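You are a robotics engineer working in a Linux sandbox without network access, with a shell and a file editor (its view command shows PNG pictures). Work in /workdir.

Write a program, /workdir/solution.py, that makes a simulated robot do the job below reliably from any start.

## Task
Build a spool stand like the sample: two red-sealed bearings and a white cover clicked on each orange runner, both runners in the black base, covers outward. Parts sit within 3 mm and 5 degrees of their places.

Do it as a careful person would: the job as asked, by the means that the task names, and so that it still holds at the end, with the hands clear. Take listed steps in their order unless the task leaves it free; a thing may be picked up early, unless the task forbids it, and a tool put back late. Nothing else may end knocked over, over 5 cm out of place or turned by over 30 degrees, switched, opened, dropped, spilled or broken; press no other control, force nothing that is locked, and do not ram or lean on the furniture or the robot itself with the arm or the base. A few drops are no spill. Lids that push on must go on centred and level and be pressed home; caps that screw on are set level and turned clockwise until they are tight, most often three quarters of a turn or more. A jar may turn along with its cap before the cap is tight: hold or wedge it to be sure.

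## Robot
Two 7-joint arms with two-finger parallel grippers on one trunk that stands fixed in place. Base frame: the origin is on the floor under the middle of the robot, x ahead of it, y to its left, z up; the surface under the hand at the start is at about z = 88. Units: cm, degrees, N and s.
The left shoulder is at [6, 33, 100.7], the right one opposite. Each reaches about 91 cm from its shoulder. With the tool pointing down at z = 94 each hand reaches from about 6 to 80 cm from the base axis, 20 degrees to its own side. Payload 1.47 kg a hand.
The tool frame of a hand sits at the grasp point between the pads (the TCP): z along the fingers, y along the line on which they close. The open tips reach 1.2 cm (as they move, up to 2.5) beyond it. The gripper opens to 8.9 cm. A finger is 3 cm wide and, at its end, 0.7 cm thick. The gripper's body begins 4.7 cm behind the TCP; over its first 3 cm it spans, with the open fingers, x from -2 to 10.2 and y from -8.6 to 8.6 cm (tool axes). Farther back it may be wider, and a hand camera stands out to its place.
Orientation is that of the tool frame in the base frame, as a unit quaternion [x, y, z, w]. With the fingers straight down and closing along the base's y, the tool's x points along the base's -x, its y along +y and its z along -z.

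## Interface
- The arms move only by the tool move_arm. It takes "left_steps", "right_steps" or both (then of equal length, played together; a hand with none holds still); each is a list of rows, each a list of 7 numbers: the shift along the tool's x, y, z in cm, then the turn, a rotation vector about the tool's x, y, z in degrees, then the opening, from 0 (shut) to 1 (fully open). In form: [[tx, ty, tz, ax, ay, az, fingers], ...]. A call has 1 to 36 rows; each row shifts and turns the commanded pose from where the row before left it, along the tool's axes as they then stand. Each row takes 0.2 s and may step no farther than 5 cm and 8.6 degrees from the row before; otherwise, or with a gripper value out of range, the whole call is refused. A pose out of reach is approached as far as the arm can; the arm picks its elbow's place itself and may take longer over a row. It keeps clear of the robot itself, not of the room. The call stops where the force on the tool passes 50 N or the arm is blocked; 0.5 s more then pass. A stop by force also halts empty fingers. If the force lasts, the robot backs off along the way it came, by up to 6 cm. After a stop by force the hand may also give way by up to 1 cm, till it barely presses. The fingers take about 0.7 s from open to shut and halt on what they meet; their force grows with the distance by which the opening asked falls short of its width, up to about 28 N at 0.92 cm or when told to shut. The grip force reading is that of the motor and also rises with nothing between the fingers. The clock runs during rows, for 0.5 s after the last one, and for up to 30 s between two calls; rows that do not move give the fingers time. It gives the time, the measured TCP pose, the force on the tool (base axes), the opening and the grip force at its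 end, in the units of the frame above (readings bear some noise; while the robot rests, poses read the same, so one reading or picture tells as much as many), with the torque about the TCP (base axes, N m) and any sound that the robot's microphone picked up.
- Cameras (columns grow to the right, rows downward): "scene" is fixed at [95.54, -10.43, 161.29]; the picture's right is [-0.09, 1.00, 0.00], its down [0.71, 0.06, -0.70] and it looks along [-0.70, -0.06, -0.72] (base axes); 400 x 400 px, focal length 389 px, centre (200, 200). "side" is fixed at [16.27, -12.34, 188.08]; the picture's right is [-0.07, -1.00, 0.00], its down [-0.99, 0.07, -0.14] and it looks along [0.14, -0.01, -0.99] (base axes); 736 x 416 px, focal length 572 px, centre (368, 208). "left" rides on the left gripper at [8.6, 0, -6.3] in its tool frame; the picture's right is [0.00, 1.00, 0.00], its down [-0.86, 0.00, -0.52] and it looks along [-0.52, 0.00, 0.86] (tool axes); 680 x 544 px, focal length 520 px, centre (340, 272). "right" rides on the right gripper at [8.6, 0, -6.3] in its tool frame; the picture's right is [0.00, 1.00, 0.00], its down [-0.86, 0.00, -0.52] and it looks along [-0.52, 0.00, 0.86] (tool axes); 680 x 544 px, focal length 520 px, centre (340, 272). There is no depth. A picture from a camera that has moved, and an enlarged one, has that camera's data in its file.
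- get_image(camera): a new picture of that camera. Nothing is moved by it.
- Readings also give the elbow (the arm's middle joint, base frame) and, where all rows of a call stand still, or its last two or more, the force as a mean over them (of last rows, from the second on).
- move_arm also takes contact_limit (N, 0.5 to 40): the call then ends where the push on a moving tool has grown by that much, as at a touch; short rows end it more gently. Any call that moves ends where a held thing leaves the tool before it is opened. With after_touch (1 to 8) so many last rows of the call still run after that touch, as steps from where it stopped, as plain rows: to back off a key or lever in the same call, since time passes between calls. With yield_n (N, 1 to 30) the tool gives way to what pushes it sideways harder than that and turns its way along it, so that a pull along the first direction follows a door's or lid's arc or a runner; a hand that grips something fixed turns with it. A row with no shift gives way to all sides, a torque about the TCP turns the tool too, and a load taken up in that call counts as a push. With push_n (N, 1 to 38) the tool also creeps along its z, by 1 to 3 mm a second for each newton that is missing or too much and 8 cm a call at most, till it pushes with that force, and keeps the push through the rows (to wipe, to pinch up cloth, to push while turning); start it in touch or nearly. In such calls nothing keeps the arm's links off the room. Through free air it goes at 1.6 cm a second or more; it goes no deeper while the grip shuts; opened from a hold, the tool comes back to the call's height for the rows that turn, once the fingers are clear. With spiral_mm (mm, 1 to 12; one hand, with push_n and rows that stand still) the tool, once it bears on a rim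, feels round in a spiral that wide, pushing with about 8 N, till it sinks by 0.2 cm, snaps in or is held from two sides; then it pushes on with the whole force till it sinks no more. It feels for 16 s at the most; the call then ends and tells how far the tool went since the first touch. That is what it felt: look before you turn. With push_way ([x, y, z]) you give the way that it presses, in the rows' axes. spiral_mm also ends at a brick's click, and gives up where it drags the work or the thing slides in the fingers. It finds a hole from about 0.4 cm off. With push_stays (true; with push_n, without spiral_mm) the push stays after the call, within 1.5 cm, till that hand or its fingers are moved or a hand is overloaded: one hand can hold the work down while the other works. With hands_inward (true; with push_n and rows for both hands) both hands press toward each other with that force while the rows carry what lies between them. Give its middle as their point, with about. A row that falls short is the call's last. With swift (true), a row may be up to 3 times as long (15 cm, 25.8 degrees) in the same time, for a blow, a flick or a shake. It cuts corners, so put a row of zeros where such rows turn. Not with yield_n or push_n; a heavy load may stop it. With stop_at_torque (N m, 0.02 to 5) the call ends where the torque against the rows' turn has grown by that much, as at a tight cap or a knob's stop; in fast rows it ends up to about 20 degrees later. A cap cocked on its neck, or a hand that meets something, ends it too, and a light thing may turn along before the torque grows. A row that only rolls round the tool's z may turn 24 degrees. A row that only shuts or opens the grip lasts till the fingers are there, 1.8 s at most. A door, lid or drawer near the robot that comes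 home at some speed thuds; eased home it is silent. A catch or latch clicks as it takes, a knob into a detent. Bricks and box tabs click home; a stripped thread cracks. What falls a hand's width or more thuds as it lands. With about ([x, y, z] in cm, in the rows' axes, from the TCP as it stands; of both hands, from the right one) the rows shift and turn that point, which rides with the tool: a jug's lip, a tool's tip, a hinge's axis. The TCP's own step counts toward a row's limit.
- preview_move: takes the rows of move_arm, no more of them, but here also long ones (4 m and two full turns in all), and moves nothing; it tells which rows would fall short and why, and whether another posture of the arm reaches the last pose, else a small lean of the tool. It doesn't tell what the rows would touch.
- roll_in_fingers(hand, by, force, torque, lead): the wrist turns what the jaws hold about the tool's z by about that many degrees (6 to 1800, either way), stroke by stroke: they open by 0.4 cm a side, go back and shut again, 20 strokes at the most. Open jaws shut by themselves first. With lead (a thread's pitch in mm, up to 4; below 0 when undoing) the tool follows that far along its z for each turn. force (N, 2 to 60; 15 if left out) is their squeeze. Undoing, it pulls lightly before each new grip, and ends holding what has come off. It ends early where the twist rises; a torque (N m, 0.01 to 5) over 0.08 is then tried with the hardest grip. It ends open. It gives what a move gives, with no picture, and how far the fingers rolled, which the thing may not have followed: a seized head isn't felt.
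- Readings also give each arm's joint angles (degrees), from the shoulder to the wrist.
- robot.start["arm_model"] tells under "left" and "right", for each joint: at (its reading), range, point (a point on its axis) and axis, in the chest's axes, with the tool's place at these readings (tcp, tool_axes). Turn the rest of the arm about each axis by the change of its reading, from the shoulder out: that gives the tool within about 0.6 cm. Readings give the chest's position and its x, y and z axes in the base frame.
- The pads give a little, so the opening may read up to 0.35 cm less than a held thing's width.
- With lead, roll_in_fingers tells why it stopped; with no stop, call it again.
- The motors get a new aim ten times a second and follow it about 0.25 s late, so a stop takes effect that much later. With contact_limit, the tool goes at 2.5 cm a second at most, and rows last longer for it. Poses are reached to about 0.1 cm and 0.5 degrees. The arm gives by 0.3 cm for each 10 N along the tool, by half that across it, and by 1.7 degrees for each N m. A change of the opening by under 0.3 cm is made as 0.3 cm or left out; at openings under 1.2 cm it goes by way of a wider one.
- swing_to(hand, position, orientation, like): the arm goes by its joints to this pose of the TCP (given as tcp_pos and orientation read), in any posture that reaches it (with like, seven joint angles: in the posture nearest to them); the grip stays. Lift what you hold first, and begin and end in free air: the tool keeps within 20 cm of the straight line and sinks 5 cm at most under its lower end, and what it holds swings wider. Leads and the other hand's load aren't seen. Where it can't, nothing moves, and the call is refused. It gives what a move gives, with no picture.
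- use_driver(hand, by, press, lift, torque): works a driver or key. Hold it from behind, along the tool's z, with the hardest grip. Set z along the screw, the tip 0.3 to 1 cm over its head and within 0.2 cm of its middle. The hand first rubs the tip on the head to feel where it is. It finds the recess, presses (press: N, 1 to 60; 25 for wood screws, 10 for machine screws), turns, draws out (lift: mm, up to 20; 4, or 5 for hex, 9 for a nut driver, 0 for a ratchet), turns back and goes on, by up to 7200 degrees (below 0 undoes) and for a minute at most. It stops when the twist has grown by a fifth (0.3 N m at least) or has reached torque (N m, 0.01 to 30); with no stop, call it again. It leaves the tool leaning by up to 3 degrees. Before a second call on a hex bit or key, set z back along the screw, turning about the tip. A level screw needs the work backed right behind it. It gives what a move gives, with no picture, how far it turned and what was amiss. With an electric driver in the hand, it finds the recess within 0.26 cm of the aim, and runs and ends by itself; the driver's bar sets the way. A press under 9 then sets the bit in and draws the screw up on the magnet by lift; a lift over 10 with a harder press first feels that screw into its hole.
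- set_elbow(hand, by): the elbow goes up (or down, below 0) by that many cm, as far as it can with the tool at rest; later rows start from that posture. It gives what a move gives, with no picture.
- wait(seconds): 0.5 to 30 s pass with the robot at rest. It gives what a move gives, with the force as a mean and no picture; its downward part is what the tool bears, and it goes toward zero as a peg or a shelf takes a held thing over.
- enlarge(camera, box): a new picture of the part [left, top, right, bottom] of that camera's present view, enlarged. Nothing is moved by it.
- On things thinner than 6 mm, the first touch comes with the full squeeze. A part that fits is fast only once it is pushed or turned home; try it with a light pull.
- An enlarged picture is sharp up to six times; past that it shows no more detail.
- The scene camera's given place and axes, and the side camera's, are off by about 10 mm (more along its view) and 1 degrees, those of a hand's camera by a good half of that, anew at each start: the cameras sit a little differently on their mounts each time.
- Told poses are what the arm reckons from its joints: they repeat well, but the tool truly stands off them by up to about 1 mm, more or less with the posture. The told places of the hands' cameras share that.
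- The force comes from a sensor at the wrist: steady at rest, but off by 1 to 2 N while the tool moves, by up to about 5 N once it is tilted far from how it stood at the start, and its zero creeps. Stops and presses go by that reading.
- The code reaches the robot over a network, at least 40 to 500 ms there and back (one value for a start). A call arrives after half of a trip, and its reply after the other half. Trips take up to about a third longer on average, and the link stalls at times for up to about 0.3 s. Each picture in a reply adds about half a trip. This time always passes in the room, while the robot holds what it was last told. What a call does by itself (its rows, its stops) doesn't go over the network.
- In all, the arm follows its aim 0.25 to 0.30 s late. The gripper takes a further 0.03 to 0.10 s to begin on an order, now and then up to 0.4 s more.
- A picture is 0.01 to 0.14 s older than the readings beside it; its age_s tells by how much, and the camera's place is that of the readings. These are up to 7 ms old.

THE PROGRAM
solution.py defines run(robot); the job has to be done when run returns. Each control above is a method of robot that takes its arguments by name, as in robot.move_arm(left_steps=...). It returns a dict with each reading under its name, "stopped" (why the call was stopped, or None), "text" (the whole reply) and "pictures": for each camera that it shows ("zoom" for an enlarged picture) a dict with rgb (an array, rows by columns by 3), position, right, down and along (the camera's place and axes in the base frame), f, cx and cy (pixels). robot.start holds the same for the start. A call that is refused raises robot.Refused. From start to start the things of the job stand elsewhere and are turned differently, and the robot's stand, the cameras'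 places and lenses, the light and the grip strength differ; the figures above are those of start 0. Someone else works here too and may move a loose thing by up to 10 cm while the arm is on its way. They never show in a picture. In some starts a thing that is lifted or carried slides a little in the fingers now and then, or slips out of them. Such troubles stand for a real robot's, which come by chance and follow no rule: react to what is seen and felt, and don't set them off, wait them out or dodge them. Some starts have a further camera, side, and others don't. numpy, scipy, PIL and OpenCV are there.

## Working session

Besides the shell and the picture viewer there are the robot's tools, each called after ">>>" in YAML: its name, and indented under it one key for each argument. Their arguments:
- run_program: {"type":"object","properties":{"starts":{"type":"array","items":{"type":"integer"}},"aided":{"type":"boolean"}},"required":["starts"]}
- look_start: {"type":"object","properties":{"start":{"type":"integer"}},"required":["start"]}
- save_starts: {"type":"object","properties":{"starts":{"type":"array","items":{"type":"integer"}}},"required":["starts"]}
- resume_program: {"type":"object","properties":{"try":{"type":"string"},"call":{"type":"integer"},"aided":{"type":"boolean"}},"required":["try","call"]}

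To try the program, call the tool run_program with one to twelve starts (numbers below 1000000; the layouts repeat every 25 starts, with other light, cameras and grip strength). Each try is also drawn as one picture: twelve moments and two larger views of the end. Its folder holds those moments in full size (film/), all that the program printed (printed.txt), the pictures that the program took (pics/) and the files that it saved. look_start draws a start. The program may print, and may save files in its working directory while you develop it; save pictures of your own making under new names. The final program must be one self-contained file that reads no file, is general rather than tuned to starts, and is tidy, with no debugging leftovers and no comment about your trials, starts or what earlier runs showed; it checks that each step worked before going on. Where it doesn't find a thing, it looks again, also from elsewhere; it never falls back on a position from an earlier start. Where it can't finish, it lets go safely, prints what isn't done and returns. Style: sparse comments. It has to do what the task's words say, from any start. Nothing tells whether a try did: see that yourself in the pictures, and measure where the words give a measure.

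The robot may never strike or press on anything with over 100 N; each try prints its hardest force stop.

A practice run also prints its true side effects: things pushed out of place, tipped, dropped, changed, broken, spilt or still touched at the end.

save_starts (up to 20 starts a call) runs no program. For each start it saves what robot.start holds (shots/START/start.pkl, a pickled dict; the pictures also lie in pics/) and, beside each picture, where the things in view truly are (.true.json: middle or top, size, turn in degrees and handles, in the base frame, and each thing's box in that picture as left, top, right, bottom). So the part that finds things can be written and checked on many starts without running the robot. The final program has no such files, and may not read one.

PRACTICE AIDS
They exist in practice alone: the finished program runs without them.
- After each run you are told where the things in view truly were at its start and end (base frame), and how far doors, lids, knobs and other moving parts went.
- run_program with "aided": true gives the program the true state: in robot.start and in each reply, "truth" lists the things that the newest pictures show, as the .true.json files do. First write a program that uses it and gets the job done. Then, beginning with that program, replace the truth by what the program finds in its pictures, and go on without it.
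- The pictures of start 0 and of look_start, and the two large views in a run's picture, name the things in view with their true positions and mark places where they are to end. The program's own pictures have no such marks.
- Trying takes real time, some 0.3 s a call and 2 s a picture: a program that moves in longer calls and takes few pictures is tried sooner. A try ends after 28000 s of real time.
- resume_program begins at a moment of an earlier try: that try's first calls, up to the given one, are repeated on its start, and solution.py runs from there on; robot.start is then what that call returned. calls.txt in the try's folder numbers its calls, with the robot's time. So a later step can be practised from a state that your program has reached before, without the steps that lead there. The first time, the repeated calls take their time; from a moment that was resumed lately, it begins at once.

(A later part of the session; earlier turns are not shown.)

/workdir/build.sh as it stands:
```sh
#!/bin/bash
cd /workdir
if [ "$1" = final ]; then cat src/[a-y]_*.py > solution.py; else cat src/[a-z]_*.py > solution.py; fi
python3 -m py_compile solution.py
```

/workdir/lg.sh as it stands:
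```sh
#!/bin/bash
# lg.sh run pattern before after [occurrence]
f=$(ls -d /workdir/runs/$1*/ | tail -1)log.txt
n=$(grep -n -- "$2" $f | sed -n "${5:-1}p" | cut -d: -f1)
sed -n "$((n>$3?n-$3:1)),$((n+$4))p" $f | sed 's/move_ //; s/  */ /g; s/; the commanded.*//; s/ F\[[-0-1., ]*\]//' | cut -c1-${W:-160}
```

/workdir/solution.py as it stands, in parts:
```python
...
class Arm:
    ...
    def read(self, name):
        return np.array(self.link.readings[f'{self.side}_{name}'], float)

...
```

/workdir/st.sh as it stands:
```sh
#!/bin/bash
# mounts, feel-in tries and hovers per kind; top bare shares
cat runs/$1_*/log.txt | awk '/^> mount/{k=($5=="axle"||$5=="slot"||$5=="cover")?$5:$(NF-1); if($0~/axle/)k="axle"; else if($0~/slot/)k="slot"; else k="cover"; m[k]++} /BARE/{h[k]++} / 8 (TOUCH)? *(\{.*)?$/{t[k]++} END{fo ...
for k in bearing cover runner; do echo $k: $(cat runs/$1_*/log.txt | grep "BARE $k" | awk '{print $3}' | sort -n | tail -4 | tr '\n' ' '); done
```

>>> run_program:
  starts: [2024,2025,2026,2027,2028,2029,2030,2031,2032,2033,2040,2046]
  aided: true

```text
start 2024: the program ran to its end; ended at 726 s after 317 calls; force stops 0; side effects: none; picture: runs/036_start2024/film.png
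truly, at the start (base frame, cm): stand base middle [72.3, -9.7, 88.7], turned -7.0 degrees; runner middle [55.5, 14.1, 89.1], turned -82.0 degrees; red-sealed bearing middle [61.0, -3.1, 88.3], turned -98.0 degrees; red-sealed bearing middle [61.5, -12.1, 88.3], turned -38.0 degrees; runner middle [66.6, 9.4, 89.1], turned -110.0 degrees; red-sealed bearing middle [51.4, -18.7, 88.3], turned 55.0 degrees; red-sealed bearing middle [64.9, -18.4, 88.3], turned 166.0 degrees; runner cover middle [56.3, -28.2, 88.5], turned -117.0 degrees; runner cover middle [71.6, -24.9, 88.5], turned 113.0 degrees
truly, at the end (base frame, cm): stand base middle [63.2, -12.0, 88.7], turned -8.0 degrees; runner middle [63.5, -9.9, 90.8], turned 172.0 degrees; red-sealed bearing middle [67.6, -10.4, 92.4], turned 172.0 degrees; red-sealed bearing middle [59.3, -9.3, 92.4], turned 172.0 degrees; runner middle [62.9, -14.0, 90.8], turned -8.0 degrees; red-sealed bearing middle [67.1, -14.7, 92.4], turned 173.0 degrees; red-sealed bearing middle [58.8, -13.5, 92.4], turned 172.0 degrees; runner cover middle [63.6, -8.9, 91.3], turned 172.0 degrees; runner cover middle [62.8, -15.0, 91.3], turned -8.0 degrees; blue plug middle [54.7, 44.9, 88.5], turned -90.0 degrees
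truly, parts that move: spares case latch slides from 0 (shut) to 26 (open) mm: 0 at the start, 0 to 0 on the way, 0 at the end; spares case lid turns from 0 (shut) to 96 (open) degrees: -0 at the start, -0 to -0 on the way, -0 at the end
JUDGE [[0.08, 0.04], [0.06, 0.09], [0.11, 0.06, 0.06, 0.1]]
calls 316 cpu 169 overhang -0.1

start 2025: the program ran to its end; ended at 771 s after 323 calls; force stops 1, the hardest at 50 N; side effects: none; picture: runs/036_start2025/film.png
truly, at the start (base frame, cm): stand base middle [40.3, -16.2, 88.7], turned 86.0 degrees; runner middle [29.6, -0.4, 89.1], turned -116.0 degrees; red-sealed bearing middle [31.6, -43.3, 88.3], turned 8.0 degrees; red-sealed bearing middle [27.3, 17.2, 88.3], turned 62.0 degrees; runner middle [44.8, 10.0, 89.1], turned -91.0 degrees; red-sealed bearing middle [37.9, -1.5, 88.3], turned -121.0 degrees; red-sealed bearing middle [29.1, -14.8, 88.3], turned 55.0 degrees; runner cover middle [28.6, -24.6, 88.5], turned 41.0 degrees; runner cover middle [54.6, -18.4, 88.5], turned -14.0 degrees; sample stand middle [40.7, -47.0, 90.8], turned -110.0 degrees; spares case latch middle [55.6, 17.0, 96.5], slid to 0.0 (shut 0.0, open 2.6); spares case lid middle [61.6, 12.7, 97.7], turned to -0.0 degrees (shut 0.0, open 96.0); spares case middle [61.4, 12.9, 92.4], turned -125.0 degrees; printed pulley middle [64.5, -31.2, 88.5], turned -90.0 degrees; ball bearing middle [66.3, -40.4, 88.3], turned -90.0 degrees; printer door middle [74.3, -2.1, 105.3], turned to 57.1 degrees (shut 0.0, open 100.0)
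truly, at the end (base frame, cm): stand base middle [40.5, -16.1, 88.7], turned 86.0 degrees; runner middle [38.4, -15.9, 90.8], turned -94.0 degrees; red-sealed bearing middle [42.9, -12.0, 92.4], turned 86.0 degrees; red-sealed bearing middle [42.3, -20.4, 92.4], turned -94.0 degrees; runner middle [42.5, -16.2, 90.8], turned 86.0 degrees; red-sealed bearing middle [38.6, -11.7, 92.4], turned -94.0 degrees; red-sealed bearing middle [38.0, -20.1, 92.4], turned 86.0 degrees; runner cover middle [43.6, -16.3, 91.3], turned 86.0 degrees; runner cover middle [37.3, -15.9, 91.3], turned -94.0 degrees; blue plug middle [29.6, 44.9, 88.5], turned -90.0 degrees; sample stand middle [40.7, -47.0, 90.8], turned -110.0 degrees; spares case latch middle [55.6, 17.0, 96.5], slid to 0.0 (shut 0.0, open 2.6); steel parts dish middle [63.5, 36.5, 90.1], turned -90.0 degrees; spares case lid middle [61.6, 12.7, 97.7], turned to -0.0 degrees (shut 0.0, open 96.0); printed pulley middle [64.5, -31.2, 88.5], turned -90.0 degrees; spares case middle [61.4, 12.9, 92.4], turned -125.0 degrees
truly, parts that move: spares case latch slides from 0 (shut) to 26 (open) mm: 0 at the start, 0 to 0 on the way, 0 at the end; spares case lid turns from 0 (shut) to 96 (open) degrees: -0 at the start, -0 to -0 on the way, -0 at the end; printer door turns from 0 (shut) to 100 (open) degrees: 57.1 at the start, 57.1 to 57.1 on the way, 57.1 at the end; bit case lid turns from 0 (shut) to 110 (open) degrees: -0 at the start, -0 to -0 on the way, -0 at the end; lamp key slides from 0 (shut) to 2 (open) mm: -0 at the start, -0 to -0 on the way, -0 at the end
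Setback: the bearing cannot be made out in the fingers.
JUDGE [[0.08, 0.07], [0.04, 0.12], [0.08, 0.09, 0.08, 0.1]]
calls 322 cpu 215 overhang 0.3

start 2026: the program ran to its end; ended at 683 s after 326 calls; force stops 0; side effects: none; picture: runs/036_start2026/film.png
truly, at the start (base frame, cm): stand base middle [67.1, -10.5, 88.7], turned -150.0 degrees; runner middle [53.5, 0.9, 89.1], turned 64.0 degrees; red-sealed bearing middle [54.5, -9.3, 88.3], turned -112.0 degrees; red-sealed bearing middle [82.0, -1.3, 88.3], turned -41.0 degrees; runner middle [63.0, 7.6, 89.1], turned -88.0 degrees; red-sealed bearing middle [49.1, -15.2, 88.3], turned 158.0 degrees; red-sealed bearing middle [69.3, 8.0, 88.3], turned 156.0 degrees; runner cover middle [54.1, -27.1, 88.5], turned -105.0 degrees; runner cover middle [67.8, -28.0, 88.5], turned 33.0 degrees; sample stand middle [60.9, -42.9, 90.8], turned -119.0 degrees
truly, at the end (base frame, cm): stand base middle [67.3, -10.5, 88.7], turned -151.0 degrees; runner middle [66.3, -8.7, 90.8], turned -150.0 degrees; red-sealed bearing middle [69.9, -6.6, 92.4], turned 30.0 degrees; red-sealed bearing middle [72.1, -10.3, 92.4], turned 29.0 degrees; runner middle [68.4, -12.3, 90.8], turned 29.0 degrees; red-sealed bearing middle [62.6, -10.7, 92.4], turned 30.0 degrees; red-sealed bearing middle [64.7, -14.4, 92.4], turned 29.0 degrees; runner cover middle [68.9, -13.2, 91.3], turned 29.0 degrees; runner cover middle [65.8, -7.8, 91.3], turned -150.0 degrees; blue plug middle [54.7, 49.9, 88.5], turned -90.0 degrees; sample stand middle [60.9, -42.9, 90.8], turned -119.0 degrees
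truly, parts that move: spares case latch slides from 0 (shut) to 26 (open) mm: 0 at the start, 0 to 0 on the way, 0 at the end; spares case lid turns from 0 (shut) to 96 (open) degrees: -0 at the start, -0 to -0 on the way, -0 at the end; printer door turns from 0 (shut) to 100 (open) degrees: 57.1 at the start, 57.1 to 57.1 on the way, 57.1 at the end; lamp key slides from 0 (shut) to 2 (open) mm: -0 at the start, -0 to -0 on the way, -0 at the end
Setback: a cover slipped out of the right hand.
JUDGE [[0.03, 0.11], [0.11, 0.04], [0.07, 0.09, 0.07, 0.07]]
calls 325 cpu 161 overhang -0.2

start 2027: the program ran to its end; ended at 684 s after 270 calls; force stops 0; side effects: none; picture: runs/036_start2027/film.png
truly, at the start (base frame, cm): stand base middle [53.0, -19.1, 88.7], turned -1.0 degrees; runner middle [33.6, 19.6, 89.1], turned -127.0 degrees; red-sealed bearing middle [33.7, -18.5, 88.3], turned 28.0 degrees; red-sealed bearing middle [49.3, 2.9, 88.3], turned 44.0 degrees; runner middle [45.4, 13.3, 89.1], turned -108.0 degrees; red-sealed bearing middle [39.6, -18.3, 88.3], turned 5.0 degrees; red-sealed bearing middle [39.1, 2.9, 88.3], turned 96.0 degrees; runner cover middle [42.4, -3.9, 88.5], turned -7.0 degrees; runner cover middle [57.8, -6.5, 88.5], turned -3.0 degrees; sample stand middle [39.6, -39.4, 90.8], turned -146.0 degrees; spares case latch middle [60.6, 22.0, 96.5], slid to 0.0 (shut 0.0, open 2.6); spares case lid middle [66.6, 17.7, 97.7], turned to -0.0 degrees (shut 0.0, open 96.0); spares case middle [66.4, 17.9, 92.4], turned -125.0 degrees; printer door middle [79.3, 2.9, 105.3], turned to 57.1 degrees (shut 0.0, open 100.0)
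truly, at the end (base frame, cm): stand base middle [52.9, -19.0, 88.7], turned -1.0 degrees; runner middle [53.0, -16.9, 90.8], turned 179.0 degrees; red-sealed bearing middle [57.1, -21.2, 92.4], turned -1.0 degrees; red-sealed bearing middle [48.8, -16.7, 92.4], turned -2.0 degrees; runner middle [52.9, -21.0, 90.8], turned -1.0 degrees; red-sealed bearing middle [48.7, -21.0, 92.4], turned -1.0 degrees; red-sealed bearing middle [57.2, -16.9, 92.4], turned 178.0 degrees; runner cover middle [53.0, -15.8, 91.3], turned 179.0 degrees; runner cover middle [52.9, -22.1, 91.3], turned -1.0 degrees; sample stand middle [39.6, -39.4, 90.8], turned -146.0 degrees; spares case latch middle [60.6, 22.0, 96.5], slid to 0.0 (shut 0.0, open 2.6); spares case lid middle [66.6, 17.7, 97.7], turned to -0.0 degrees (shut 0.0, open 96.0)
truly, parts that move: spares case latch slides from 0 (shut) to 26 (open) mm: 0 at the start, 0 to 0 on the way, 0 at the end; spares case lid turns from 0 (shut) to 96 (open) degrees: -0 at the start, -0 to -0 on the way, -0 at the end; printer door turns from 0 (shut) to 100 (open) degrees: 57.1 at the start, 57.1 to 57.1 on the way, 57.1 at the end; upper lamp neck turns from -25 (shut) to 25 (open) degrees: 0 at the start, 0 to 0 on the way, 0 at the end; right belt tension knob turns from 0 (shut) to 180 (open) degrees: 180 at the start, 180 to 180 on the way, 180 at the end; black screwdriver trigger slides from 0 (shut) to 5 (open) mm: -0 at the start, -0 to -0 on the way, -0 at the end; bit case lid turns from 0 (shut) to 110 (open) degrees: -0 at the start, -0 to -0 on the way, -0 at the end
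JUDGE [[0.09, 0.07], [0.12, 0.07], [0.06, 0.12, 0.1, 0.07]]
calls 269 cpu 187 overhang -0.7

start 2028: the program ran to its end; ended at 814 s after 314 calls; force stops 0; side effects: none; picture: runs/036_start2028/film.png
truly, at the start (base frame, cm): stand base middle [70.1, -9.1, 88.7], turned -17.0 degrees; runner middle [55.2, -0.7, 89.1], turned 179.0 degrees; red-sealed bearing middle [49.2, -12.0, 88.3], turned 30.0 degrees; red-sealed bearing middle [76.6, -20.0, 88.3], turned 12.0 degrees; runner middle [65.6, 10.1, 89.1], turned -109.0 degrees; red-sealed bearing middle [53.2, 13.2, 88.3], turned -118.0 degrees; red-sealed bearing middle [56.0, -27.4, 88.3], turned 63.0 degrees; runner cover middle [72.4, -25.5, 88.5], turned -2.0 degrees; runner cover middle [62.7, -22.7, 88.5], turned -90.0 degrees
truly, at the end (base frame, cm): stand base middle [63.2, -11.8, 88.7], turned -17.0 degrees; runner middle [63.7, -9.8, 90.8], turned 163.0 degrees; red-sealed bearing middle [67.8, -11.0, 92.4], turned -17.0 degrees; red-sealed bearing middle [58.5, -12.6, 92.4], turned 163.0 degrees; runner middle [62.6, -13.8, 90.8], turned -17.0 degrees; red-sealed bearing middle [59.8, -8.5, 92.4], turned 163.0 degrees; red-sealed bearing middle [66.6, -15.1, 92.4], turned 164.0 degrees; runner cover middle [62.3, -14.8, 91.3], turned -17.0 degrees; runner cover middle [64.1, -8.8, 91.3], turned 163.0 degrees; blue plug middle [54.7, 49.9, 88.5], turned -90.0 degrees
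truly, parts that move: spares case latch slides from 0 (shut) to 26 (open) mm: 0 at the start, 0 to 0 on the way, 0 at the end; spares case lid turns from 0 (shut) to 96 (open) degrees: -0 at the start, -0 to -0 on the way, -0 at the end; printer door turns from 0 (shut) to 100 (open) degrees: 57.1 at the start, 57.1 to 57.1 on the way, 57.1 at the end; lamp key slides from 0 (shut) to 2 (open) mm: -0 at the start, -0 to -0 on the way, -0 at the end; black screwdriver trigger slides from 0 (shut) to 5 (open) mm: -0 at the start, -0 to -0 on the way, -0 at the end
JUDGE [[0.11, 0.05], [0.05, 0.05], [0.08, 0.07, 0.05, 0.05]]
calls 313 cpu 213 overhang -0.0

start 2029: the program ran to its end; ended at 697 s after 302 calls; force stops 0; side effects: none; picture: runs/036_start2029/film.png
truly, at the start (base frame, cm): stand base middle [60.4, -9.8, 88.7], turned -90.0 degrees; runner middle [36.1, 5.4, 89.1], turned -111.0 degrees; red-sealed bearing middle [49.0, -24.6, 88.3], turned 96.0 degrees; red-sealed bearing middle [47.3, -29.0, 88.3], turned 169.0 degrees; runner middle [47.9, 10.6, 89.1], turned -86.0 degrees; red-sealed bearing middle [47.8, -8.9, 88.3], turned 117.0 degrees; red-sealed bearing middle [53.0, 0.1, 88.3], turned -50.0 degrees; runner cover middle [34.5, -21.7, 88.5], turned -84.0 degrees; runner cover middle [36.8, -8.2, 88.5], turned -99.0 degrees; spares case latch middle [60.6, 22.0, 96.5], slid to 0.0 (shut 0.0, open 2.6); spares case lid middle [66.6, 17.7, 97.7], turned to -0.0 degrees (shut 0.0, open 96.0); sample stand middle [43.4, -41.3, 90.8], turned -103.0 degrees; spares case middle [66.4, 17.9, 92.4], turned -125.0 degrees
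truly, at the end (base frame, cm): stand base middle [60.7, -9.8, 88.7], turned -90.0 degrees; runner middle [58.6, -9.9, 90.8], turned -90.0 degrees; red-sealed bearing middle [62.9, -14.0, 92.4], turned -90.0 degrees; red-sealed bearing middle [62.8, -5.6, 92.4], turned 90.0 degrees; runner middle [62.7, -9.8, 90.8], turned 90.0 degrees; red-sealed bearing middle [58.5, -5.7, 92.4], turned 90.0 degrees; red-sealed bearing middle [58.5, -14.1, 92.4], turned 90.0 degrees; runner cover middle [63.8, -9.8, 91.3], turned 90.0 degrees; runner cover middle [57.6, -9.9, 91.3], turned -90.0 degrees; sample stand middle [43.4, -41.3, 90.8], turned -103.0 degrees; blue plug middle [34.7, 49.9, 88.5], turned -90.0 degrees; spares case latch middle [60.6, 22.0, 96.5], slid to 0.0 (shut 0.0, open 2.6); spares case lid middle [66.6, 17.7, 97.7], turned to -0.0 degrees (shut 0.0, open 96.0)
truly, parts that move: spares case latch slides from 0 (shut) to 26 (open) mm: 0 at the start, 0 to 0 on the way, 0 at the end; spares case lid turns from 0 (shut) to 96 (open) degrees: -0 at the start, -0 to -0 on the way, -0 at the end; printer door turns from 0 (shut) to 100 (open) degrees: 57.1 at the start, 57.1 to 57.1 on the way, 57.1 at the end
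Setback: a bearing slipped out of the right hand.
JUDGE [[0.12, 0.06], [0.04, 0.11], [0.07, 0.07, 0.13, 0.11]]
calls 301 cpu 183 overhang 0.1

start 2030: the program ran to its end; ended at 729 s after 340 calls; force stops 0; side effects: none; picture: runs/036_start2030/film.png
truly, at the start (base frame, cm): stand base middle [80.0, -11.2, 88.7], turned 56.0 degrees; runner middle [56.0, -0.3, 89.1], turned -96.0 degrees; red-sealed bearing middle [54.6, 8.9, 88.3], turned -9.0 degrees; red-sealed bearing middle [70.2, -15.7, 88.3], turned 168.0 degrees; runner middle [62.8, 13.8, 89.1], turned -107.0 degrees; red-sealed bearing middle [65.3, -1.3, 88.3], turned -129.0 degrees; red-sealed bearing middle [56.6, -12.9, 88.3], turned 72.0 degrees; runner cover middle [53.2, -32.3, 88.5], turned -68.0 degrees; runner cover middle [72.4, -24.4, 88.5], turned 157.0 degrees
truly, at the end (base frame, cm): stand base middle [65.2, -17.9, 88.7], turned 55.0 degrees; runner middle [63.5, -16.7, 90.8], turned -125.0 degrees; red-sealed bearing middle [61.1, -20.1, 92.4], turned 55.0 degrees; red-sealed bearing middle [69.4, -15.6, 92.4], turned 55.0 degrees; runner middle [66.9, -19.0, 90.8], turned 55.0 degrees; red-sealed bearing middle [65.8, -13.2, 92.4], turned -125.0 degrees; red-sealed bearing middle [64.6, -22.5, 92.4], turned -125.0 degrees; runner cover middle [67.8, -19.6, 91.3], turned 55.0 degrees; runner cover middle [62.7, -16.1, 91.3], turned -125.0 degrees; blue plug middle [54.7, 49.9, 88.5], turned -90.0 degrees; sample stand middle [66.9, -41.6, 90.8], turned -123.0 degrees
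truly, parts that move: spares case latch slides from 0 (shut) to 26 (open) mm: 0 at the start, 0 to 0 on the way, 0 at the end; spares case lid turns from 0 (shut) to 96 (open) degrees: -0 at the start, -0 to -0 on the way, -0 at the end; printer door turns from 0 (shut) to 100 (open) degrees: 57.1 at the start, 57.1 to 57.1 on the way, 57.1 at the end; lower lamp neck turns from -60 (shut) to 60 (open) degrees: 0 at the start, 0 to 0 on the way, 0 at the end; black screwdriver trigger slides from 0 (shut) to 5 (open) mm: -0 at the start, -0 to -0 on the way, -0 at the end
Setback: the right hand missed a bearing.
Setback: a cover slipped out of the right hand.
JUDGE [[0.04, 0.08], [0.11, 0.06], [0.1, 0.1, 0.08, 0.11]]
calls 339 cpu 210 overhang -1.5

start 2031: the program ran to its end; ended at 656 s after 283 calls; force stops 0; side effects: none; picture: runs/036_start2031/film.png
truly, at the start (base frame, cm): stand base middle [48.8, -8.1, 88.7], turned 157.0 degrees; runner middle [33.9, 13.6, 89.1], turned 83.0 degrees; red-sealed bearing middle [48.8, 23.1, 88.3], turned -154.0 degrees; red-sealed bearing middle [33.0, -18.1, 88.3], turned 36.0 degrees; runner middle [45.0, 10.5, 89.1], turned -106.0 degrees; red-sealed bearing middle [38.7, -29.1, 88.3], turned -3.0 degrees; red-sealed bearing middle [33.8, 1.8, 88.3], turned 3.0 degrees; runner cover middle [33.5, -8.9, 88.5], turned 43.0 degrees; runner cover middle [48.2, -23.4, 88.5], turned 27.0 degrees; spares case latch middle [60.6, 22.0, 96.5], slid to 0.0 (shut 0.0, open 2.6); spares case lid middle [66.6, 17.7, 97.7], turned to -0.0 degrees (shut 0.0, open 96.0); sample stand middle [45.0, -39.6, 90.8], turned -110.0 degrees; spares case middle [66.4, 17.9, 92.4], turned -125.0 degrees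; blue plug middle [34.7, 49.9, 88.5], turned -90.0 degrees
truly, at the end (base frame, cm): stand base middle [48.9, -8.0, 88.7], turned 157.0 degrees; runner middle [49.7, -6.1, 90.8], turned 157.0 degrees; red-sealed bearing middle [45.9, -4.4, 92.4], turned 157.0 degrees; red-sealed bearing middle [44.2, -8.4, 92.4], turned -22.0 degrees; runner middle [48.1, -9.9, 90.8], turned -22.0 degrees; red-sealed bearing middle [52.0, -11.6, 92.4], turned -22.0 degrees; red-sealed bearing middle [53.7, -7.6, 92.4], turned 157.0 degrees; runner cover middle [50.2, -5.1, 91.3], turned 157.0 degrees; runner cover middle [47.7, -10.9, 91.3], turned -22.0 degrees; sample stand middle [45.0, -39.6, 90.8], turned -110.0 degrees; blue plug middle [34.7, 49.9, 88.5], turned -90.0 degrees; spares case latch middle [60.6, 22.0, 96.5], slid to 0.0 (shut 0.0, open 2.6); spares case lid middle [66.6, 17.7, 97.7], turned to -0.0 degrees (shut 0.0, open 96.0)
truly, parts that move: spares case latch slides from 0 (shut) to 26 (open) mm: 0 at the start, 0 to 0 on the way, 0 at the end; spares case lid turns from 0 (shut) to 96 (open) degrees: -0 at the start, -0 to -0 on the way, -0 at the end; printer door turns from 0 (shut) to 100 (open) degrees: 57.1 at the start, 57.1 to 57.1 on the way, 57.1 at the end
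JUDGE [[0.03, 0.03], [0.11, 0.06], [0.07, 0.09, 0.08, 0.12]]
calls 282 cpu 205 overhang -0.8

start 2032: the program ran to its end; ended at 703 s after 310 calls; force stops 0; side effects: none; picture: runs/036_start2032/film.png
truly, at the start (base frame, cm): stand base middle [77.2, -11.7, 88.7], turned -98.0 degrees; runner middle [53.8, -8.7, 89.1], turned -108.0 degrees; red-sealed bearing middle [63.8, -20.6, 88.3], turned -38.0 degrees; red-sealed bearing middle [67.3, -15.8, 88.3], turned -44.0 degrees; runner middle [64.0, -6.3, 89.1], turned -103.0 degrees; red-sealed bearing middle [56.3, 15.6, 88.3], turned 51.0 degrees; red-sealed bearing middle [65.6, 12.7, 88.3], turned -105.0 degrees; runner cover middle [54.8, -22.3, 88.5], turned 177.0 degrees; runner cover middle [64.2, -33.0, 88.5], turned -176.0 degrees; spares case latch middle [80.6, 17.0, 96.5], slid to 0.0 (shut 0.0, open 2.6); spares case lid middle [86.6, 12.7, 97.7], turned to -0.0 degrees (shut 0.0, open 96.0); spares case middle [86.4, 12.9, 92.4], turned -125.0 degrees
truly, at the end (base frame, cm): stand base middle [65.1, -17.9, 88.7], turned -98.0 degrees; runner middle [63.0, -17.6, 90.8], turned -98.0 degrees; red-sealed bearing middle [62.3, -21.7, 92.4], turned 82.0 degrees; red-sealed bearing middle [63.5, -13.4, 92.4], turned -98.0 degrees; runner middle [67.1, -18.2, 90.8], turned 82.0 degrees; red-sealed bearing middle [67.8, -14.0, 92.4], turned 82.0 degrees; red-sealed bearing middle [66.6, -22.3, 92.4], turned 82.0 degrees; runner cover middle [62.0, -17.5, 91.3], turned -98.0 degrees; runner cover middle [68.2, -18.3, 91.3], turned 82.0 degrees
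truly, parts that move: spares case latch slides from 0 (shut) to 26 (open) mm: 0 at the start, 0 to 0 on the way, 0 at the end; spares case lid turns from 0 (shut) to 96 (open) degrees: -0 at the start, -0 to -0 on the way, -0 at the end; printer door turns from 0 (shut) to 100 (open) degrees: 57.1 at the start, 57.1 to 57.1 on the way, 57.1 at the end; black screwdriver trigger slides from 0 (shut) to 5 (open) mm: -0 at the start, -0 to -0 on the way, -0 at the end; lamp key slides from 0 (shut) to 2 (open) mm: -0 at the start, -0 to -0 on the way, -0 at the end
Setback: the left hand missed a bearing.
JUDGE [[0.08, 0.04], [0.06, 0.06], [0.12, 0.08, 0.06, 0.1]]
calls 309 cpu 206 overhang -0.8

start 2033: the program ran to its end; ended at 795 s after 336 calls; force stops 0; side effects: none; picture: runs/036_start2033/film.png
truly, at the start (base frame, cm): stand base middle [68.3, -8.3, 88.7], turned -6.0 degrees; runner middle [55.9, 10.2, 89.1], turned -100.0 degrees; red-sealed bearing middle [55.6, -4.1, 88.3], turned 67.0 degrees; red-sealed bearing middle [65.5, -22.5, 88.3], turned -140.0 degrees; runner middle [69.4, 10.7, 89.1], turned -100.0 degrees; red-sealed bearing middle [68.5, -34.3, 88.3], turned -32.0 degrees; red-sealed bearing middle [55.0, -9.6, 88.3], turned 102.0 degrees; runner cover middle [56.6, -21.3, 88.5], turned -87.0 degrees; runner cover middle [76.1, -22.8, 88.5], turned -100.0 degrees; sample stand middle [58.5, -39.9, 90.8], turned -116.0 degrees
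truly, at the end (base frame, cm): stand base middle [63.2, -13.8, 88.7], turned -5.0 degrees; runner middle [63.3, -11.8, 90.8], turned 175.0 degrees; red-sealed bearing middle [67.5, -12.1, 92.4], turned -5.0 degrees; red-sealed bearing middle [58.8, -15.7, 92.4], turned -5.0 degrees; runner middle [63.0, -15.9, 90.8], turned -5.0 degrees; red-sealed bearing middle [67.2, -16.3, 92.4], turned 175.0 degrees; red-sealed bearing middle [59.2, -11.3, 92.4], turned -5.0 degrees; runner cover middle [63.4, -10.7, 91.3], turned 175.0 degrees; runner cover middle [62.9, -16.9, 91.3], turned -5.0 degrees; sample stand middle [58.5, -39.9, 90.8], turned -116.0 degrees; blue plug middle [54.7, 49.9, 88.5], turned -90.0 degrees
truly, parts that move: spares case latch slides from 0 (shut) to 26 (open) mm: 0 at the start, 0 to 0 on the way, 0 at the end; spares case lid turns from 0 (shut) to 96 (open) degrees: -0 at the start, -0 to -0 on the way, -0 at the end; printer door turns from 0 (shut) to 100 (open) degrees: 57.1 at the start, 57.1 to 57.1 on the way, 57.1 at the end; lamp key slides from 0 (shut) to 2 (open) mm: -0 at the start, -0 to -0 on the way, -0 at the end
Setback: the right hand missed a bearing.
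JUDGE [[0.09, 0.07], [0.08, 0.05], [0.12, 0.14, 0.05, 0.05]]
calls 335 cpu 205 overhang -0.2

start 2040: the program ran to its end; ended at 662 s after 306 calls; force stops 0; side effects: none; picture: runs/036_start2040/film.png
truly, at the start (base frame, cm): stand base middle [71.0, -17.6, 88.7], turned -25.0 degrees; runner middle [49.3, -2.0, 89.1], turned 116.0 degrees; red-sealed bearing middle [57.1, -9.7, 88.3], turned -14.0 degrees; red-sealed bearing middle [51.4, -20.6, 88.3], turned 94.0 degrees; runner middle [59.6, 0.4, 89.1], turned -87.0 degrees; red-sealed bearing middle [65.4, -7.0, 88.3], turned 28.0 degrees; red-sealed bearing middle [66.5, -31.3, 88.3], turned 120.0 degrees; runner cover middle [50.4, -33.6, 88.5], turned -103.0 degrees; runner cover middle [60.8, -32.7, 88.5], turned -93.0 degrees; spares case latch middle [75.6, 12.0, 96.5], slid to 0.0 (shut 0.0, open 2.6); blue plug middle [49.7, 39.9, 88.5], turned -90.0 degrees
truly, at the end (base frame, cm): stand base middle [65.1, -18.0, 88.7], turned -25.0 degrees; runner middle [65.9, -16.1, 90.8], turned 155.0 degrees; red-sealed bearing middle [69.8, -17.8, 92.4], turned -25.0 degrees; red-sealed bearing middle [60.4, -18.2, 92.4], turned 155.0 degrees; runner middle [64.2, -19.8, 90.8], turned -25.0 degrees; red-sealed bearing middle [62.1, -14.2, 92.4], turned 155.0 degrees; red-sealed bearing middle [68.0, -21.7, 92.4], turned 155.0 degrees; runner cover middle [66.4, -15.1, 91.3], turned 155.0 degrees; runner cover middle [63.8, -20.8, 91.3], turned -25.0 degrees; blue plug middle [49.7, 39.9, 88.5], turned -90.0 degrees; sample stand middle [64.3, -50.6, 90.8], turned -130.0 degrees
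truly, parts that move: spares case latch slides from 0 (shut) to 26 (open) mm: 0 at the start, 0 to 0 on the way, 0 at the end; printer door turns from 0 (shut) to 100 (open) degrees: 57.1 at the start, 57.1 to 57.1 on the way, 57.1 at the end; spares case lid turns from 0 (shut) to 96 (open) degrees: -0 at the start, -0 to -0 on the way, -0 at the end; black screwdriver trigger slides from 0 (shut) to 5 (open) mm: -0 at the start, -0 to -0 on the way, -0 at the end
JUDGE [[0.08, 0.07], [0.1, 0.04], [0.07, 0.07, 0.12, 0.06]]
calls 305 cpu 193 overhang 0.1

start 2046: the program ran to its end; ended at 815 s after 337 calls; force stops 0; side effects: none; picture: runs/036_start2046/film.png
truly, at the start (base frame, cm): stand base middle [81.3, -6.0, 88.7], turned 104.0 degrees; runner middle [55.7, 11.1, 89.1], turned 81.0 degrees; red-sealed bearing middle [54.0, -20.7, 88.3], turned -108.0 degrees; red-sealed bearing middle [51.2, -6.3, 88.3], turned 175.0 degrees; runner middle [64.7, 8.2, 89.1], turned -80.0 degrees; red-sealed bearing middle [65.1, -6.0, 88.3], turned -57.0 degrees; red-sealed bearing middle [68.9, -14.6, 88.3], turned -18.0 degrees; runner cover middle [57.8, -14.3, 88.5], turned -175.0 degrees; runner cover middle [65.4, -24.2, 88.5], turned 170.0 degrees; sample stand middle [61.1, -38.2, 90.8], turned -98.0 degrees
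truly, at the end (base frame, cm): stand base middle [65.1, -22.1, 88.7], turned 59.0 degrees; runner middle [66.9, -23.2, 90.8], turned 59.0 degrees; red-sealed bearing middle [65.4, -17.4, 92.4], turned -121.0 degrees; red-sealed bearing middle [64.8, -26.8, 92.4], turned -121.0 degrees; runner middle [63.4, -21.1, 90.8], turned -121.0 degrees; red-sealed bearing middle [69.2, -19.6, 92.4], turned 59.0 degrees; red-sealed bearing middle [61.1, -24.6, 92.4], turned -121.0 degrees; runner cover middle [67.8, -23.7, 91.3], turned 59.0 degrees; runner cover middle [62.4, -20.5, 91.3], turned -121.0 degrees; sample stand middle [61.1, -38.2, 90.8], turned -98.0 degrees
truly, parts that move: spares case latch slides from 0 (shut) to 26 (open) mm: 0 at the start, 0 to 0 on the way, 0 at the end; spares case lid turns from 0 (shut) to 96 (open) degrees: -0 at the start, -0 to -0 on the way, -0 at the end; printer door turns from 0 (shut) to 100 (open) degrees: 57.1 at the start, 57.1 to 57.1 on the way, 57.1 at the end; black screwdriver trigger slides from 0 (shut) to 5 (open) mm: -0 at the start, -0 to -0 on the way, -0 at the end; lamp key slides from 0 (shut) to 2 (open) mm: -0 at the start, -0 to -0 on the way, -0 at the end
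Setback: a runner slipped out of the left hand.
JUDGE [[0.07, 0.09], [0.06, 0.06], [0.06, 0.06, 0.1, 0.05]]
calls 336 cpu 160 overhang -0.2
```

```bash
cd /workdir && ls && ./st.sh 036 | tail -20 && W=150 ./lg.sh 036_start2025 "cannot be made out" 10 5
```

```text
__pycache__
build.sh
dv.py
e1.py
e2.py
e3.py
e4.py
e5.py
e6.py
lg.sh
lib0.py
lib1.py
mont.py
p.py
pics
rp.py
runs
shots
show.py
solution.py
solution_dev.py
solution_final031.py
src
src_bak013
src_bak014
src_bak015
src_bak019
src_bak020
src_bak021
src_bak026
src_bak028
src_bak029
src_bak030
src_bak031
src_bak035
st.sh
start0
sub.py
t.py
t10.py
t11.py
t12.py
t13.py
t14.py
t15.py
t16.py
t17.py
t18.py
t19.py
t2.py
t20.py
t21.py
t22.py
t23.py
t24.py
t25.py
t26.py
t27.py
t28.py
t29.py
t3.py
t30.py
t31.py
t32.py
t33.py
t34.py
t4.py
t5.py
t6.py
t7.py
t8.py
t9.py
v
slot mounts 24 hovers 24 feels 24
axle mounts 49 hovers 48 feels 49
cover mounts 26 hovers 24 feels 24
bearing: 0.009 0.018 0.019 0.022
cover: 0.021 0.022 0.036 0.037
runner: 0.04 0.043 0.043 0.061
> put_down R (51.00,-38.00,88.00 y0.0 t0.0)
 #163 374.9 r (31.60,-43.06,104.00 y90.0 t147.9) F[-0.2, 0.1, -0.4] w2.16 j7=-80 e-34,125 
 LOAD bearing 31.6 13.5 put_down w
 #164 377.1 r (51.05,-37.72,103.95 y90.1 t148.0) F[-0.5, -0.2, -0.8] w2.16 j7=-72 e-32,130 
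 LOAD bearing 51.0 13.4 put_down w
 #165 382.7 r (50.99,-37.83,93.48 y90.1 t148.0) F[-0.4, 0.2, -0.4] w2.16 j7=-63 e-32,130 7 
 LOAD bearing 51.0 3.0 travel put_down
 fit#166 <genexpr> (50.99,-38.05,90.61 y0.1 t0.0) d[0. 0. 0.][ 0. -0. -0.] s0.00 n0
 fit#166 <genexpr> (50.99,-38.05,90.61 y0.1 t0.0) d[0. 0. 0.][ 0. -0. -0.] s0.00 n0
 fit#166 measure_hold (50.99,-38.73,91.03 y0.1 t0.0) d[ 0. -0. 0.][ 0. -0. -0.] s0.00 n0
Setback: the bearing cannot be made out in the fingers.
 #167 384.4 r (51.02,-37.84,95.06 y90.0 t148.0) F[-0.3, -0.1, -0.9] w2.16 j7=-65 e-32,130 
 LOAD bearing 51.0 4.5 build run
> put_aside R
> put_down R (51.00,-38.27,88.85 y180.0 t50.0)
 #168 390.6 r (51.02,-36.20,93.43 y-90.0 t162.3) F[-0.2, -0.2, -0.6] w2.16 j7=105 e-33,130 
```

```bash
cd /workdir && cp -r src src_bak036 && W=150 ./lg.sh 036_start2025 "cannot be made out" 45 25; ls runs/036_start2025/pics | sed -n '1,400p' | grep -E "^16[0-9]"
```

```text
 #142 328.4 r (27.36,17.18,90.46 y29.7 t179.8) F[-0.7, 0.0, -0.7] w3.28 j7=47 e-22,126 7 
 #143 329.8 r (27.38,17.18,90.51 y29.7 t179.8) F[-0.1, 0.0, 0.6] w2.2 j7=47 e-22,126 
 #144 331.2 r (27.34,17.14,92.98 y29.7 t179.8) F[-0.4, 0.0, -0.8] w2.2 j7=46 e-23,127 
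 LOAD bearing 27.3 2.8 w fit_out
> mount R runner(37.88,12.77,88.02 y-120.9 t0.0) axle 1 
 fit#145 <genexpr> (27.35,17.15,90.54 y-0.3 t0.1) d[0.01 0.01 0.09][-0.11 0.18 0. ] s1.00 n183
 fit#145 <genexpr> (27.35,17.15,90.54 y-0.3 t0.1) d[0.01 0.01 0.09][-0.11 0.18 0. ] s1.00 n183
 #146 332.9 r (27.34,17.13,94.05 y29.7 t179.8) F[-0.7, -0.3, -0.9] w2.2 j7=46 e-23,127 
 LOAD bearing 27.4 4.0 mount w
 #147 335.1 r (42.59,14.89,93.51 y37.1 t179.4) F[-0.4, -0.2, -1.0] w2.2 j7=26 e-22,124 
 LOAD bearing 42.6 3.4 mount w
 fit#148 <genexpr> (42.60,14.91,91.05 y7.1 t0.3) d[-0.02 0. -0.01][-0.03 0.06 0. ] s1.00 n183
 fit#148 <genexpr> (42.60,14.91,91.05 y7.1 t0.3) d[-0.02 0. -0.01][-0.03 0.06 0. ] s1.00 n183
 BARE bearing 0.002 148
 #149 337.1 r (42.51,14.88,92.87 y37.2 t179.9) F[-0.2, 0.0, -0.8] w2.2 j7=26 e-22,124 
 LOAD bearing 42.5 2.8 feel_in mount
 #150 338.6 r (42.60,14.83,92.89 y37.2 t179.9) F[-0.7, -0.1, -0.7] w2.2 j7=26 e-22,124 
 LOAD bearing 42.6 2.8 feel_in mount
 #151 342.4 r (42.62,14.94,91.35 y37.2 t179.9) F[-0.4, -0.1, 0.0] w2.2 j7=27 e-22,123 8 TOUCH 
 LOAD bearing 42.6 1.2 mount w
 #152 343.6 r (42.59,14.83,91.35 y37.2 t179.9) F[-0.5, 0.0, -0.6] w2.88 j7=26 e-22,123 
 #153 344.8 r (42.54,14.86,95.85 y37.2 t179.7) F[-0.4, -0.1, -0.8] w2.88 j7=26 e-22,124 
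 #154 346.7 r (38.01,11.35,100.09 y37.2 t179.9) F[-0.4, -0.1, -0.4] w2.88 j7=24 e-25,128 
 fit#155 refit (37.92,12.79,87.98 y-120.9 t0.0) d[-0.03 0.02 -0.03][0. 0. 0.01] s0.99 n340
 sits axle 1 True s1.00 n119 d[-0. 0. 0.06]0.1
> bring_near R runner(37.92,12.79,87.98 y-120.9 t0.0)
> pick R bearing(31.54,-43.33,88.00 y0.0 t0.0) grip(w2.20 lean-32 x0.0)
 #156 361.5 r (38.02,11.35,100.08 y37.2 t179.9) F[-0.4, -0.2, -0.5] w3.28 j7=24 e-25,128 
 #157 365.9 r (31.56,-38.79,97.82 y89.8 t148.3) F[-0.3, -0.1, -0.2] w3.28 j7=-70 e-35,126 
 fit#158 refit (31.60,-43.31,87.99 y0.0 t0.0) d[ 0.06 0.02 -0.01][0. 0. 0.] s1.00 n90
 #159 367.4 r (31.59,-40.47,95.02 y89.9 t147.9) F[-0.3, -0.1, -0.7] w3.28 j7=-69 e-34,126 
 #160 370.4 r (31.61,-43.03,90.88 y90.0 t147.8) F[0.0, -0.1, -0.4] w3.28 j7=-67 e-34,127 7 
 #161 371.7 r (31.70,-43.07,90.94 y90.0 t147.8) F[-0.1, 0.1, 0.3] w2.16 j7=-67 e-34,127 
 #162 373.2 r (31.64,-43.08,93.39 y89.9 t147.9) F[-0.4, -0.2, -0.6] w2.16 j7=-70 e-34,126 
 LOAD bearing 31.6 2.9 w relocate
> put_down R (51.00,-38.00,88.00 y0.0 t0.0)
 #163 374.9 r (31.60,-43.06,104.00 y90.0 t147.9) F[-0.2, 0.1, -0.4] w2.16 j7=-80 e-34,125 
 LOAD bearing 31.6 13.5 put_down w
 #164 377.1 r (51.05,-37.72,103.95 y90.1 t148.0) F[-0.5, -0.2, -0.8] w2.16 j7=-72 e-32,130 
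 LOAD bearing 51.0 13.4 put_down w
 #165 382.7 r (50.99,-37.83,93.48 y90.1 t148.0) F[-0.4, 0.2, -0.4] w2.16 j7=-63 e-32,130 7 
 LOAD bearing 51.0 3.0 travel put_down
 fit#166 <genexpr> (50.99,-38.05,90.61 y0.1 t0.0) d[0. 0. 0.][ 0. -0. -0.] s0.00 n0
 fit#166 <genexpr> (50.99,-38.05,90.61 y0.1 t0.0) d[0. 0. 0.][ 0. -0. -0.] s0.00 n0
 fit#166 measure_hold (50.99,-38.73,91.03 y0.1 t0.0) d[ 0. -0. 0.][ 0. -0. -0.] s0.00 n0
Setback: the bearing cannot be made out in the fingers.
 #167 384.4 r (51.02,-37.84,95.06 y90.0 t148.0) F[-0.3, -0.1, -0.9] w2.16 j7=-65 e-32,130 
 LOAD bearing 51.0 4.5 build run
> put_aside R
> put_down R (51.00,-38.27,88.85 y180.0 t50.0)
 #168 390.6 r (51.02,-36.20,93.43 y-90.0 t162.3) F[-0.2, -0.2, -0.6] w2.16 j7=105 e-33,130 
 LOAD bearing 51.0 3.6 put_down w
 #169 394.4 r (51.08,-36.22,90.89 y-90.0 t162.2) F[-0.2, 0.1, 0.2] w2.16 j7=106 e-33,130 3 TOUCH 
 LOAD bearing 51.1 1.1 w put_aside
 #170 395.7 r (51.05,-36.28,90.86 y-89.9 t162.1) F[-0.4, 0.0, -0.5] w3.17 j7=106 e-33,130 
 #171 397.1 r (51.02,-34.99,94.68 y-89.9 t162.1) F[-0.5, -0.2, -0.7] w3.17 j7=106 e-33,130 
> find bearing(51.00,-38.27,88.85 y180.0 t50.0)
 #172 398.5 r (51.07,-35.01,94.68 y-89.9 t162.1) F[-0.2, 0.0, -0.5] w8.84 j7=106 e-33,130 
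> search R bearing(51.00,-38.27,88.85 y180.0 t50.0)
 #173 399.9 r (51.05,-34.94,100.96 y-89.8 t162.1) F[-0.2, -0.1, -0.4] w8.84 j7=102 e-33,130 
 #174 402.5 swing r (50.99,-34.96,100.99 y-89.9 t161.9) F[-0.1, 0.1, -0.8] w8.84 j7=93 e-27,130 
 #175 406.1 r (46.91,-34.10,114.20 y0.1 t149.1) F[-0.4, -0.2, -0.8] w8.84 j7=-15 e-26,127 
 #177 409.2 r (49.87,-38.56,95.45 y-6.4 t179.6) F[-0.4, -0.1, -0.7] w8.84 j7=-3 e-32,130 
 fit#178 refit (51.06,-38.69,87.99 y-178.7 t0.2) d[-0.06 -0.06 0.32][ 0.31 -0.23 1.29] s1.00 n107
 fit#178 refit (51.07,-38.69,88.01 y-177.9 t0.0) d[-0.01 0. -0. ][0. 0. 0.79] s1.00 n107
 fit#178 refit (51.06,-38.69,88.01 y180.0 t0.0) d[ 0. 0. -0.][0. 0. 0.] s1.00 n107
 #179 415.1 r (38.79,10.89,100.07 y81.0 t179.7) F[-0.3, 0.0, -0.5] w8.84 j7=-16 e-27,127 
 fit#180 refit (37.93,12.79,87.97 y-120.9 t0.0) d[-0.01 0.01 -0.02][ 0. 0. -0.08] s0.91 n275
 sits axle 1 True s1.00 n106 d[-0. -0.02 0.07]0.3
> pick R bearing(51.06,-38.69,88.01 y180.0 t0.0) grip(w2.20 lean0 x0.0)
 #181 417.7 r (38.80,10.91,100.03 y81.0 t179.7) F[-0.7, -0.2, -0.5] w3.31 j7=-16 e-27,127 
164_right.json
164_right.png
168_right.json
168_right.png
```

```bash
cd /workdir && ./build.sh final && wc solution.py && awk 'length>120' solution.py | head; grep -nE "truth|open\(|JUDGE|pickle|imwrite" solution.py; python -c "import ast;ast.parse(open('solution.py').read())"; cp solution.py solution_final037.py
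```

```text
  2243  12281 107377 solution.py
```

View /workdir/runs/036_start2025/pics/164_right.png

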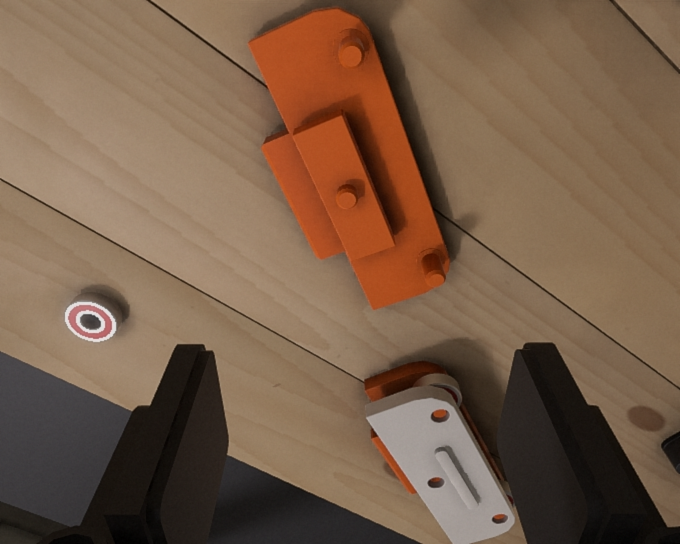

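```bash
cd /workdir && grep -n "def measure_hold" -A48 src/*.py | cut -d- -f3- | head -90; grep -n "def put_down" -A50 src/*.py | cut -d- -f3- | head -70
```

```text
src/e_job.py:348:    def measure_hold(self, arm):
        """Measures where the held part sits in the fingers."""
        part = arm.load
        small = part.kind == 'bearing'
        tool = arm.pose
        guess = tool @ arm.hold
        view = self.view(arm, self.box_around(arm, part.centre) if small else None, of_load=True)
        freedom = part.limited(LOOSELY_IN_HAND if part.fallen else IN_HAND)
        fit = max((best_fit(view, part.shape, [guess], freedom, tool[:3, :3], search)
                   for search in (0.15 if small else 0.4, 0)), key=Fit.merit)
        if fit.score < 0.7:
            slides = [shift(x, 0, z) for x in (-0.8, -0.4, 0, 0.4, 0.8) for z in (0, 0.4)] + [turn(x=-8), turn(x=8)]
            wider = best_fit(view, part.shape, [tool @ slide @ arm.hold for slide in slides],
                             2 * part.limited(LOOSELY_IN_HAND), tool[:3, :3], 0.25 if small else 0.8)
            fit = wider if wider.merit() > 1.1 * fit.merit() else fit
        if fit.score < 0.45:
            raise Trouble(f'the {part.kind} cannot be made out in the fingers')
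        arm.hold, part.pose = inv(tool) @ fit.pose, fit.pose
        return view

    # -- picking up and putting down

    def pick(self, arm, part, grip):
        arm.set_opening(max(grip.opening, 0 if part.kind == 'bearing' else 6))
        if not self.inspect(arm, part.pose @ grip.tool, part):
            raise Trouble(f'a {part.kind} has moved')
        arm.set_opening(grip.opening)
        tool = part.pose @ grip.tool
        try:
            arm.move(tool @ shift(z=-5))
            arm.approach(tool, settle=1)
            arm.take(part, inv(grip.tool), grip.width)
        except Hindered:
            part.lost = True
            raise
        part.dragged = False
        arm.move(self.lifted(arm, arm.aim, arm.aim[2, 3] + 2.5), pace=1.2)

    def put_down(self, arm, pose, measured=True):
        part = arm.load
        self.travel(arm, raised(pose, 2.5) @ inv(arm.hold), settle=2)
        if measured:
            self.measure_hold(arm)
            arm.move(raised(pose, 1.2) @ inv(arm.hold))
        arm.move(raised(pose, -0.4) @ inv(arm.hold), pace=0.2, touch=3)
        arm.release()
        part.pose, part.fallen = pose, False
        arm.back_off(4)

src/e_job.py:386:    def put_down(self, arm, pose, measured=True):
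        part = arm.load
        self.travel(arm, raised(pose, 2.5) @ inv(arm.hold), settle=2)
        if measured:
            self.measure_hold(arm)
            arm.move(raised(pose, 1.2) @ inv(arm.hold))
        arm.move(raised(pose, -0.4) @ inv(arm.hold), pace=0.2, touch=3)
        arm.release()
        part.pose, part.fallen = pose, False
        arm.back_off(4)

    def put_aside(self, arm):
        """Lays what the hand holds on the nearest free spot."""
        part = arm.load
        roll = min((0, 180, 50, -50), key=lambda roll: (turn(x=roll) @ inv(arm.hold))[2, 2])
        part.pose = part.shape.laid(part.pose, arm.table, roll)
        relief = self.relief(part, extra=self.reserved)

        def effort(pose):
            room = relief.room(apply(pose, part.shape.points)).min()
            return self.effort(arm, pose @ inv(arm.hold), arm.opening + 1, relief) + max(3.5 - room, 0)

        options = [(norm((pose - part.pose)[:3, 3]) / 10 + max(self.floor.edge + 10 - pose[0, 3], 0) / 3, pose)
                   for pose in relief.free_poses(part, 2.5 if roll % 180 else 1.5, range(0, 360, 45))]
        pose, _ = cheapest((cost, lambda pose=pose: effort(pose), pose) for cost, pose in options)
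        if pose is None:
            raise Trouble(f'there is no room for the {part.kind}')
        self.put_down(arm, pose, measured=False)
        part.lost = part.fallen = True

    def retreat(self, far):
        """Takes the hands up from whatever they were at; if `far`, empty ones start afresh from their parking."""
        for arm in self.arms:
            with contextlib.suppress(Trouble):
                arm.check_load()
                if arm.pose[2, 3] < TABLE + 6:
                    arm.move(self.lifted(arm, arm.aim, TABLE + 7), pace=1.5)
                if far and not arm.load:
                    self.park(arm)

    def let_go(self, arm):
        """Sets down what the hand still holds, on a free spot if possible, and parks."""
        with contextlib.suppress(Trouble):
            if arm.load:
                self.put_aside(arm)
        with contextlib.suppress(Trouble):
            if arm.load:
                arm.move(raised(arm.aim, TABLE - arm.aim[2, 3]), pace=0.4, touch=3)
                arm.release()
                arm.back_off(6)
        with contextlib.suppress(Trouble):
```

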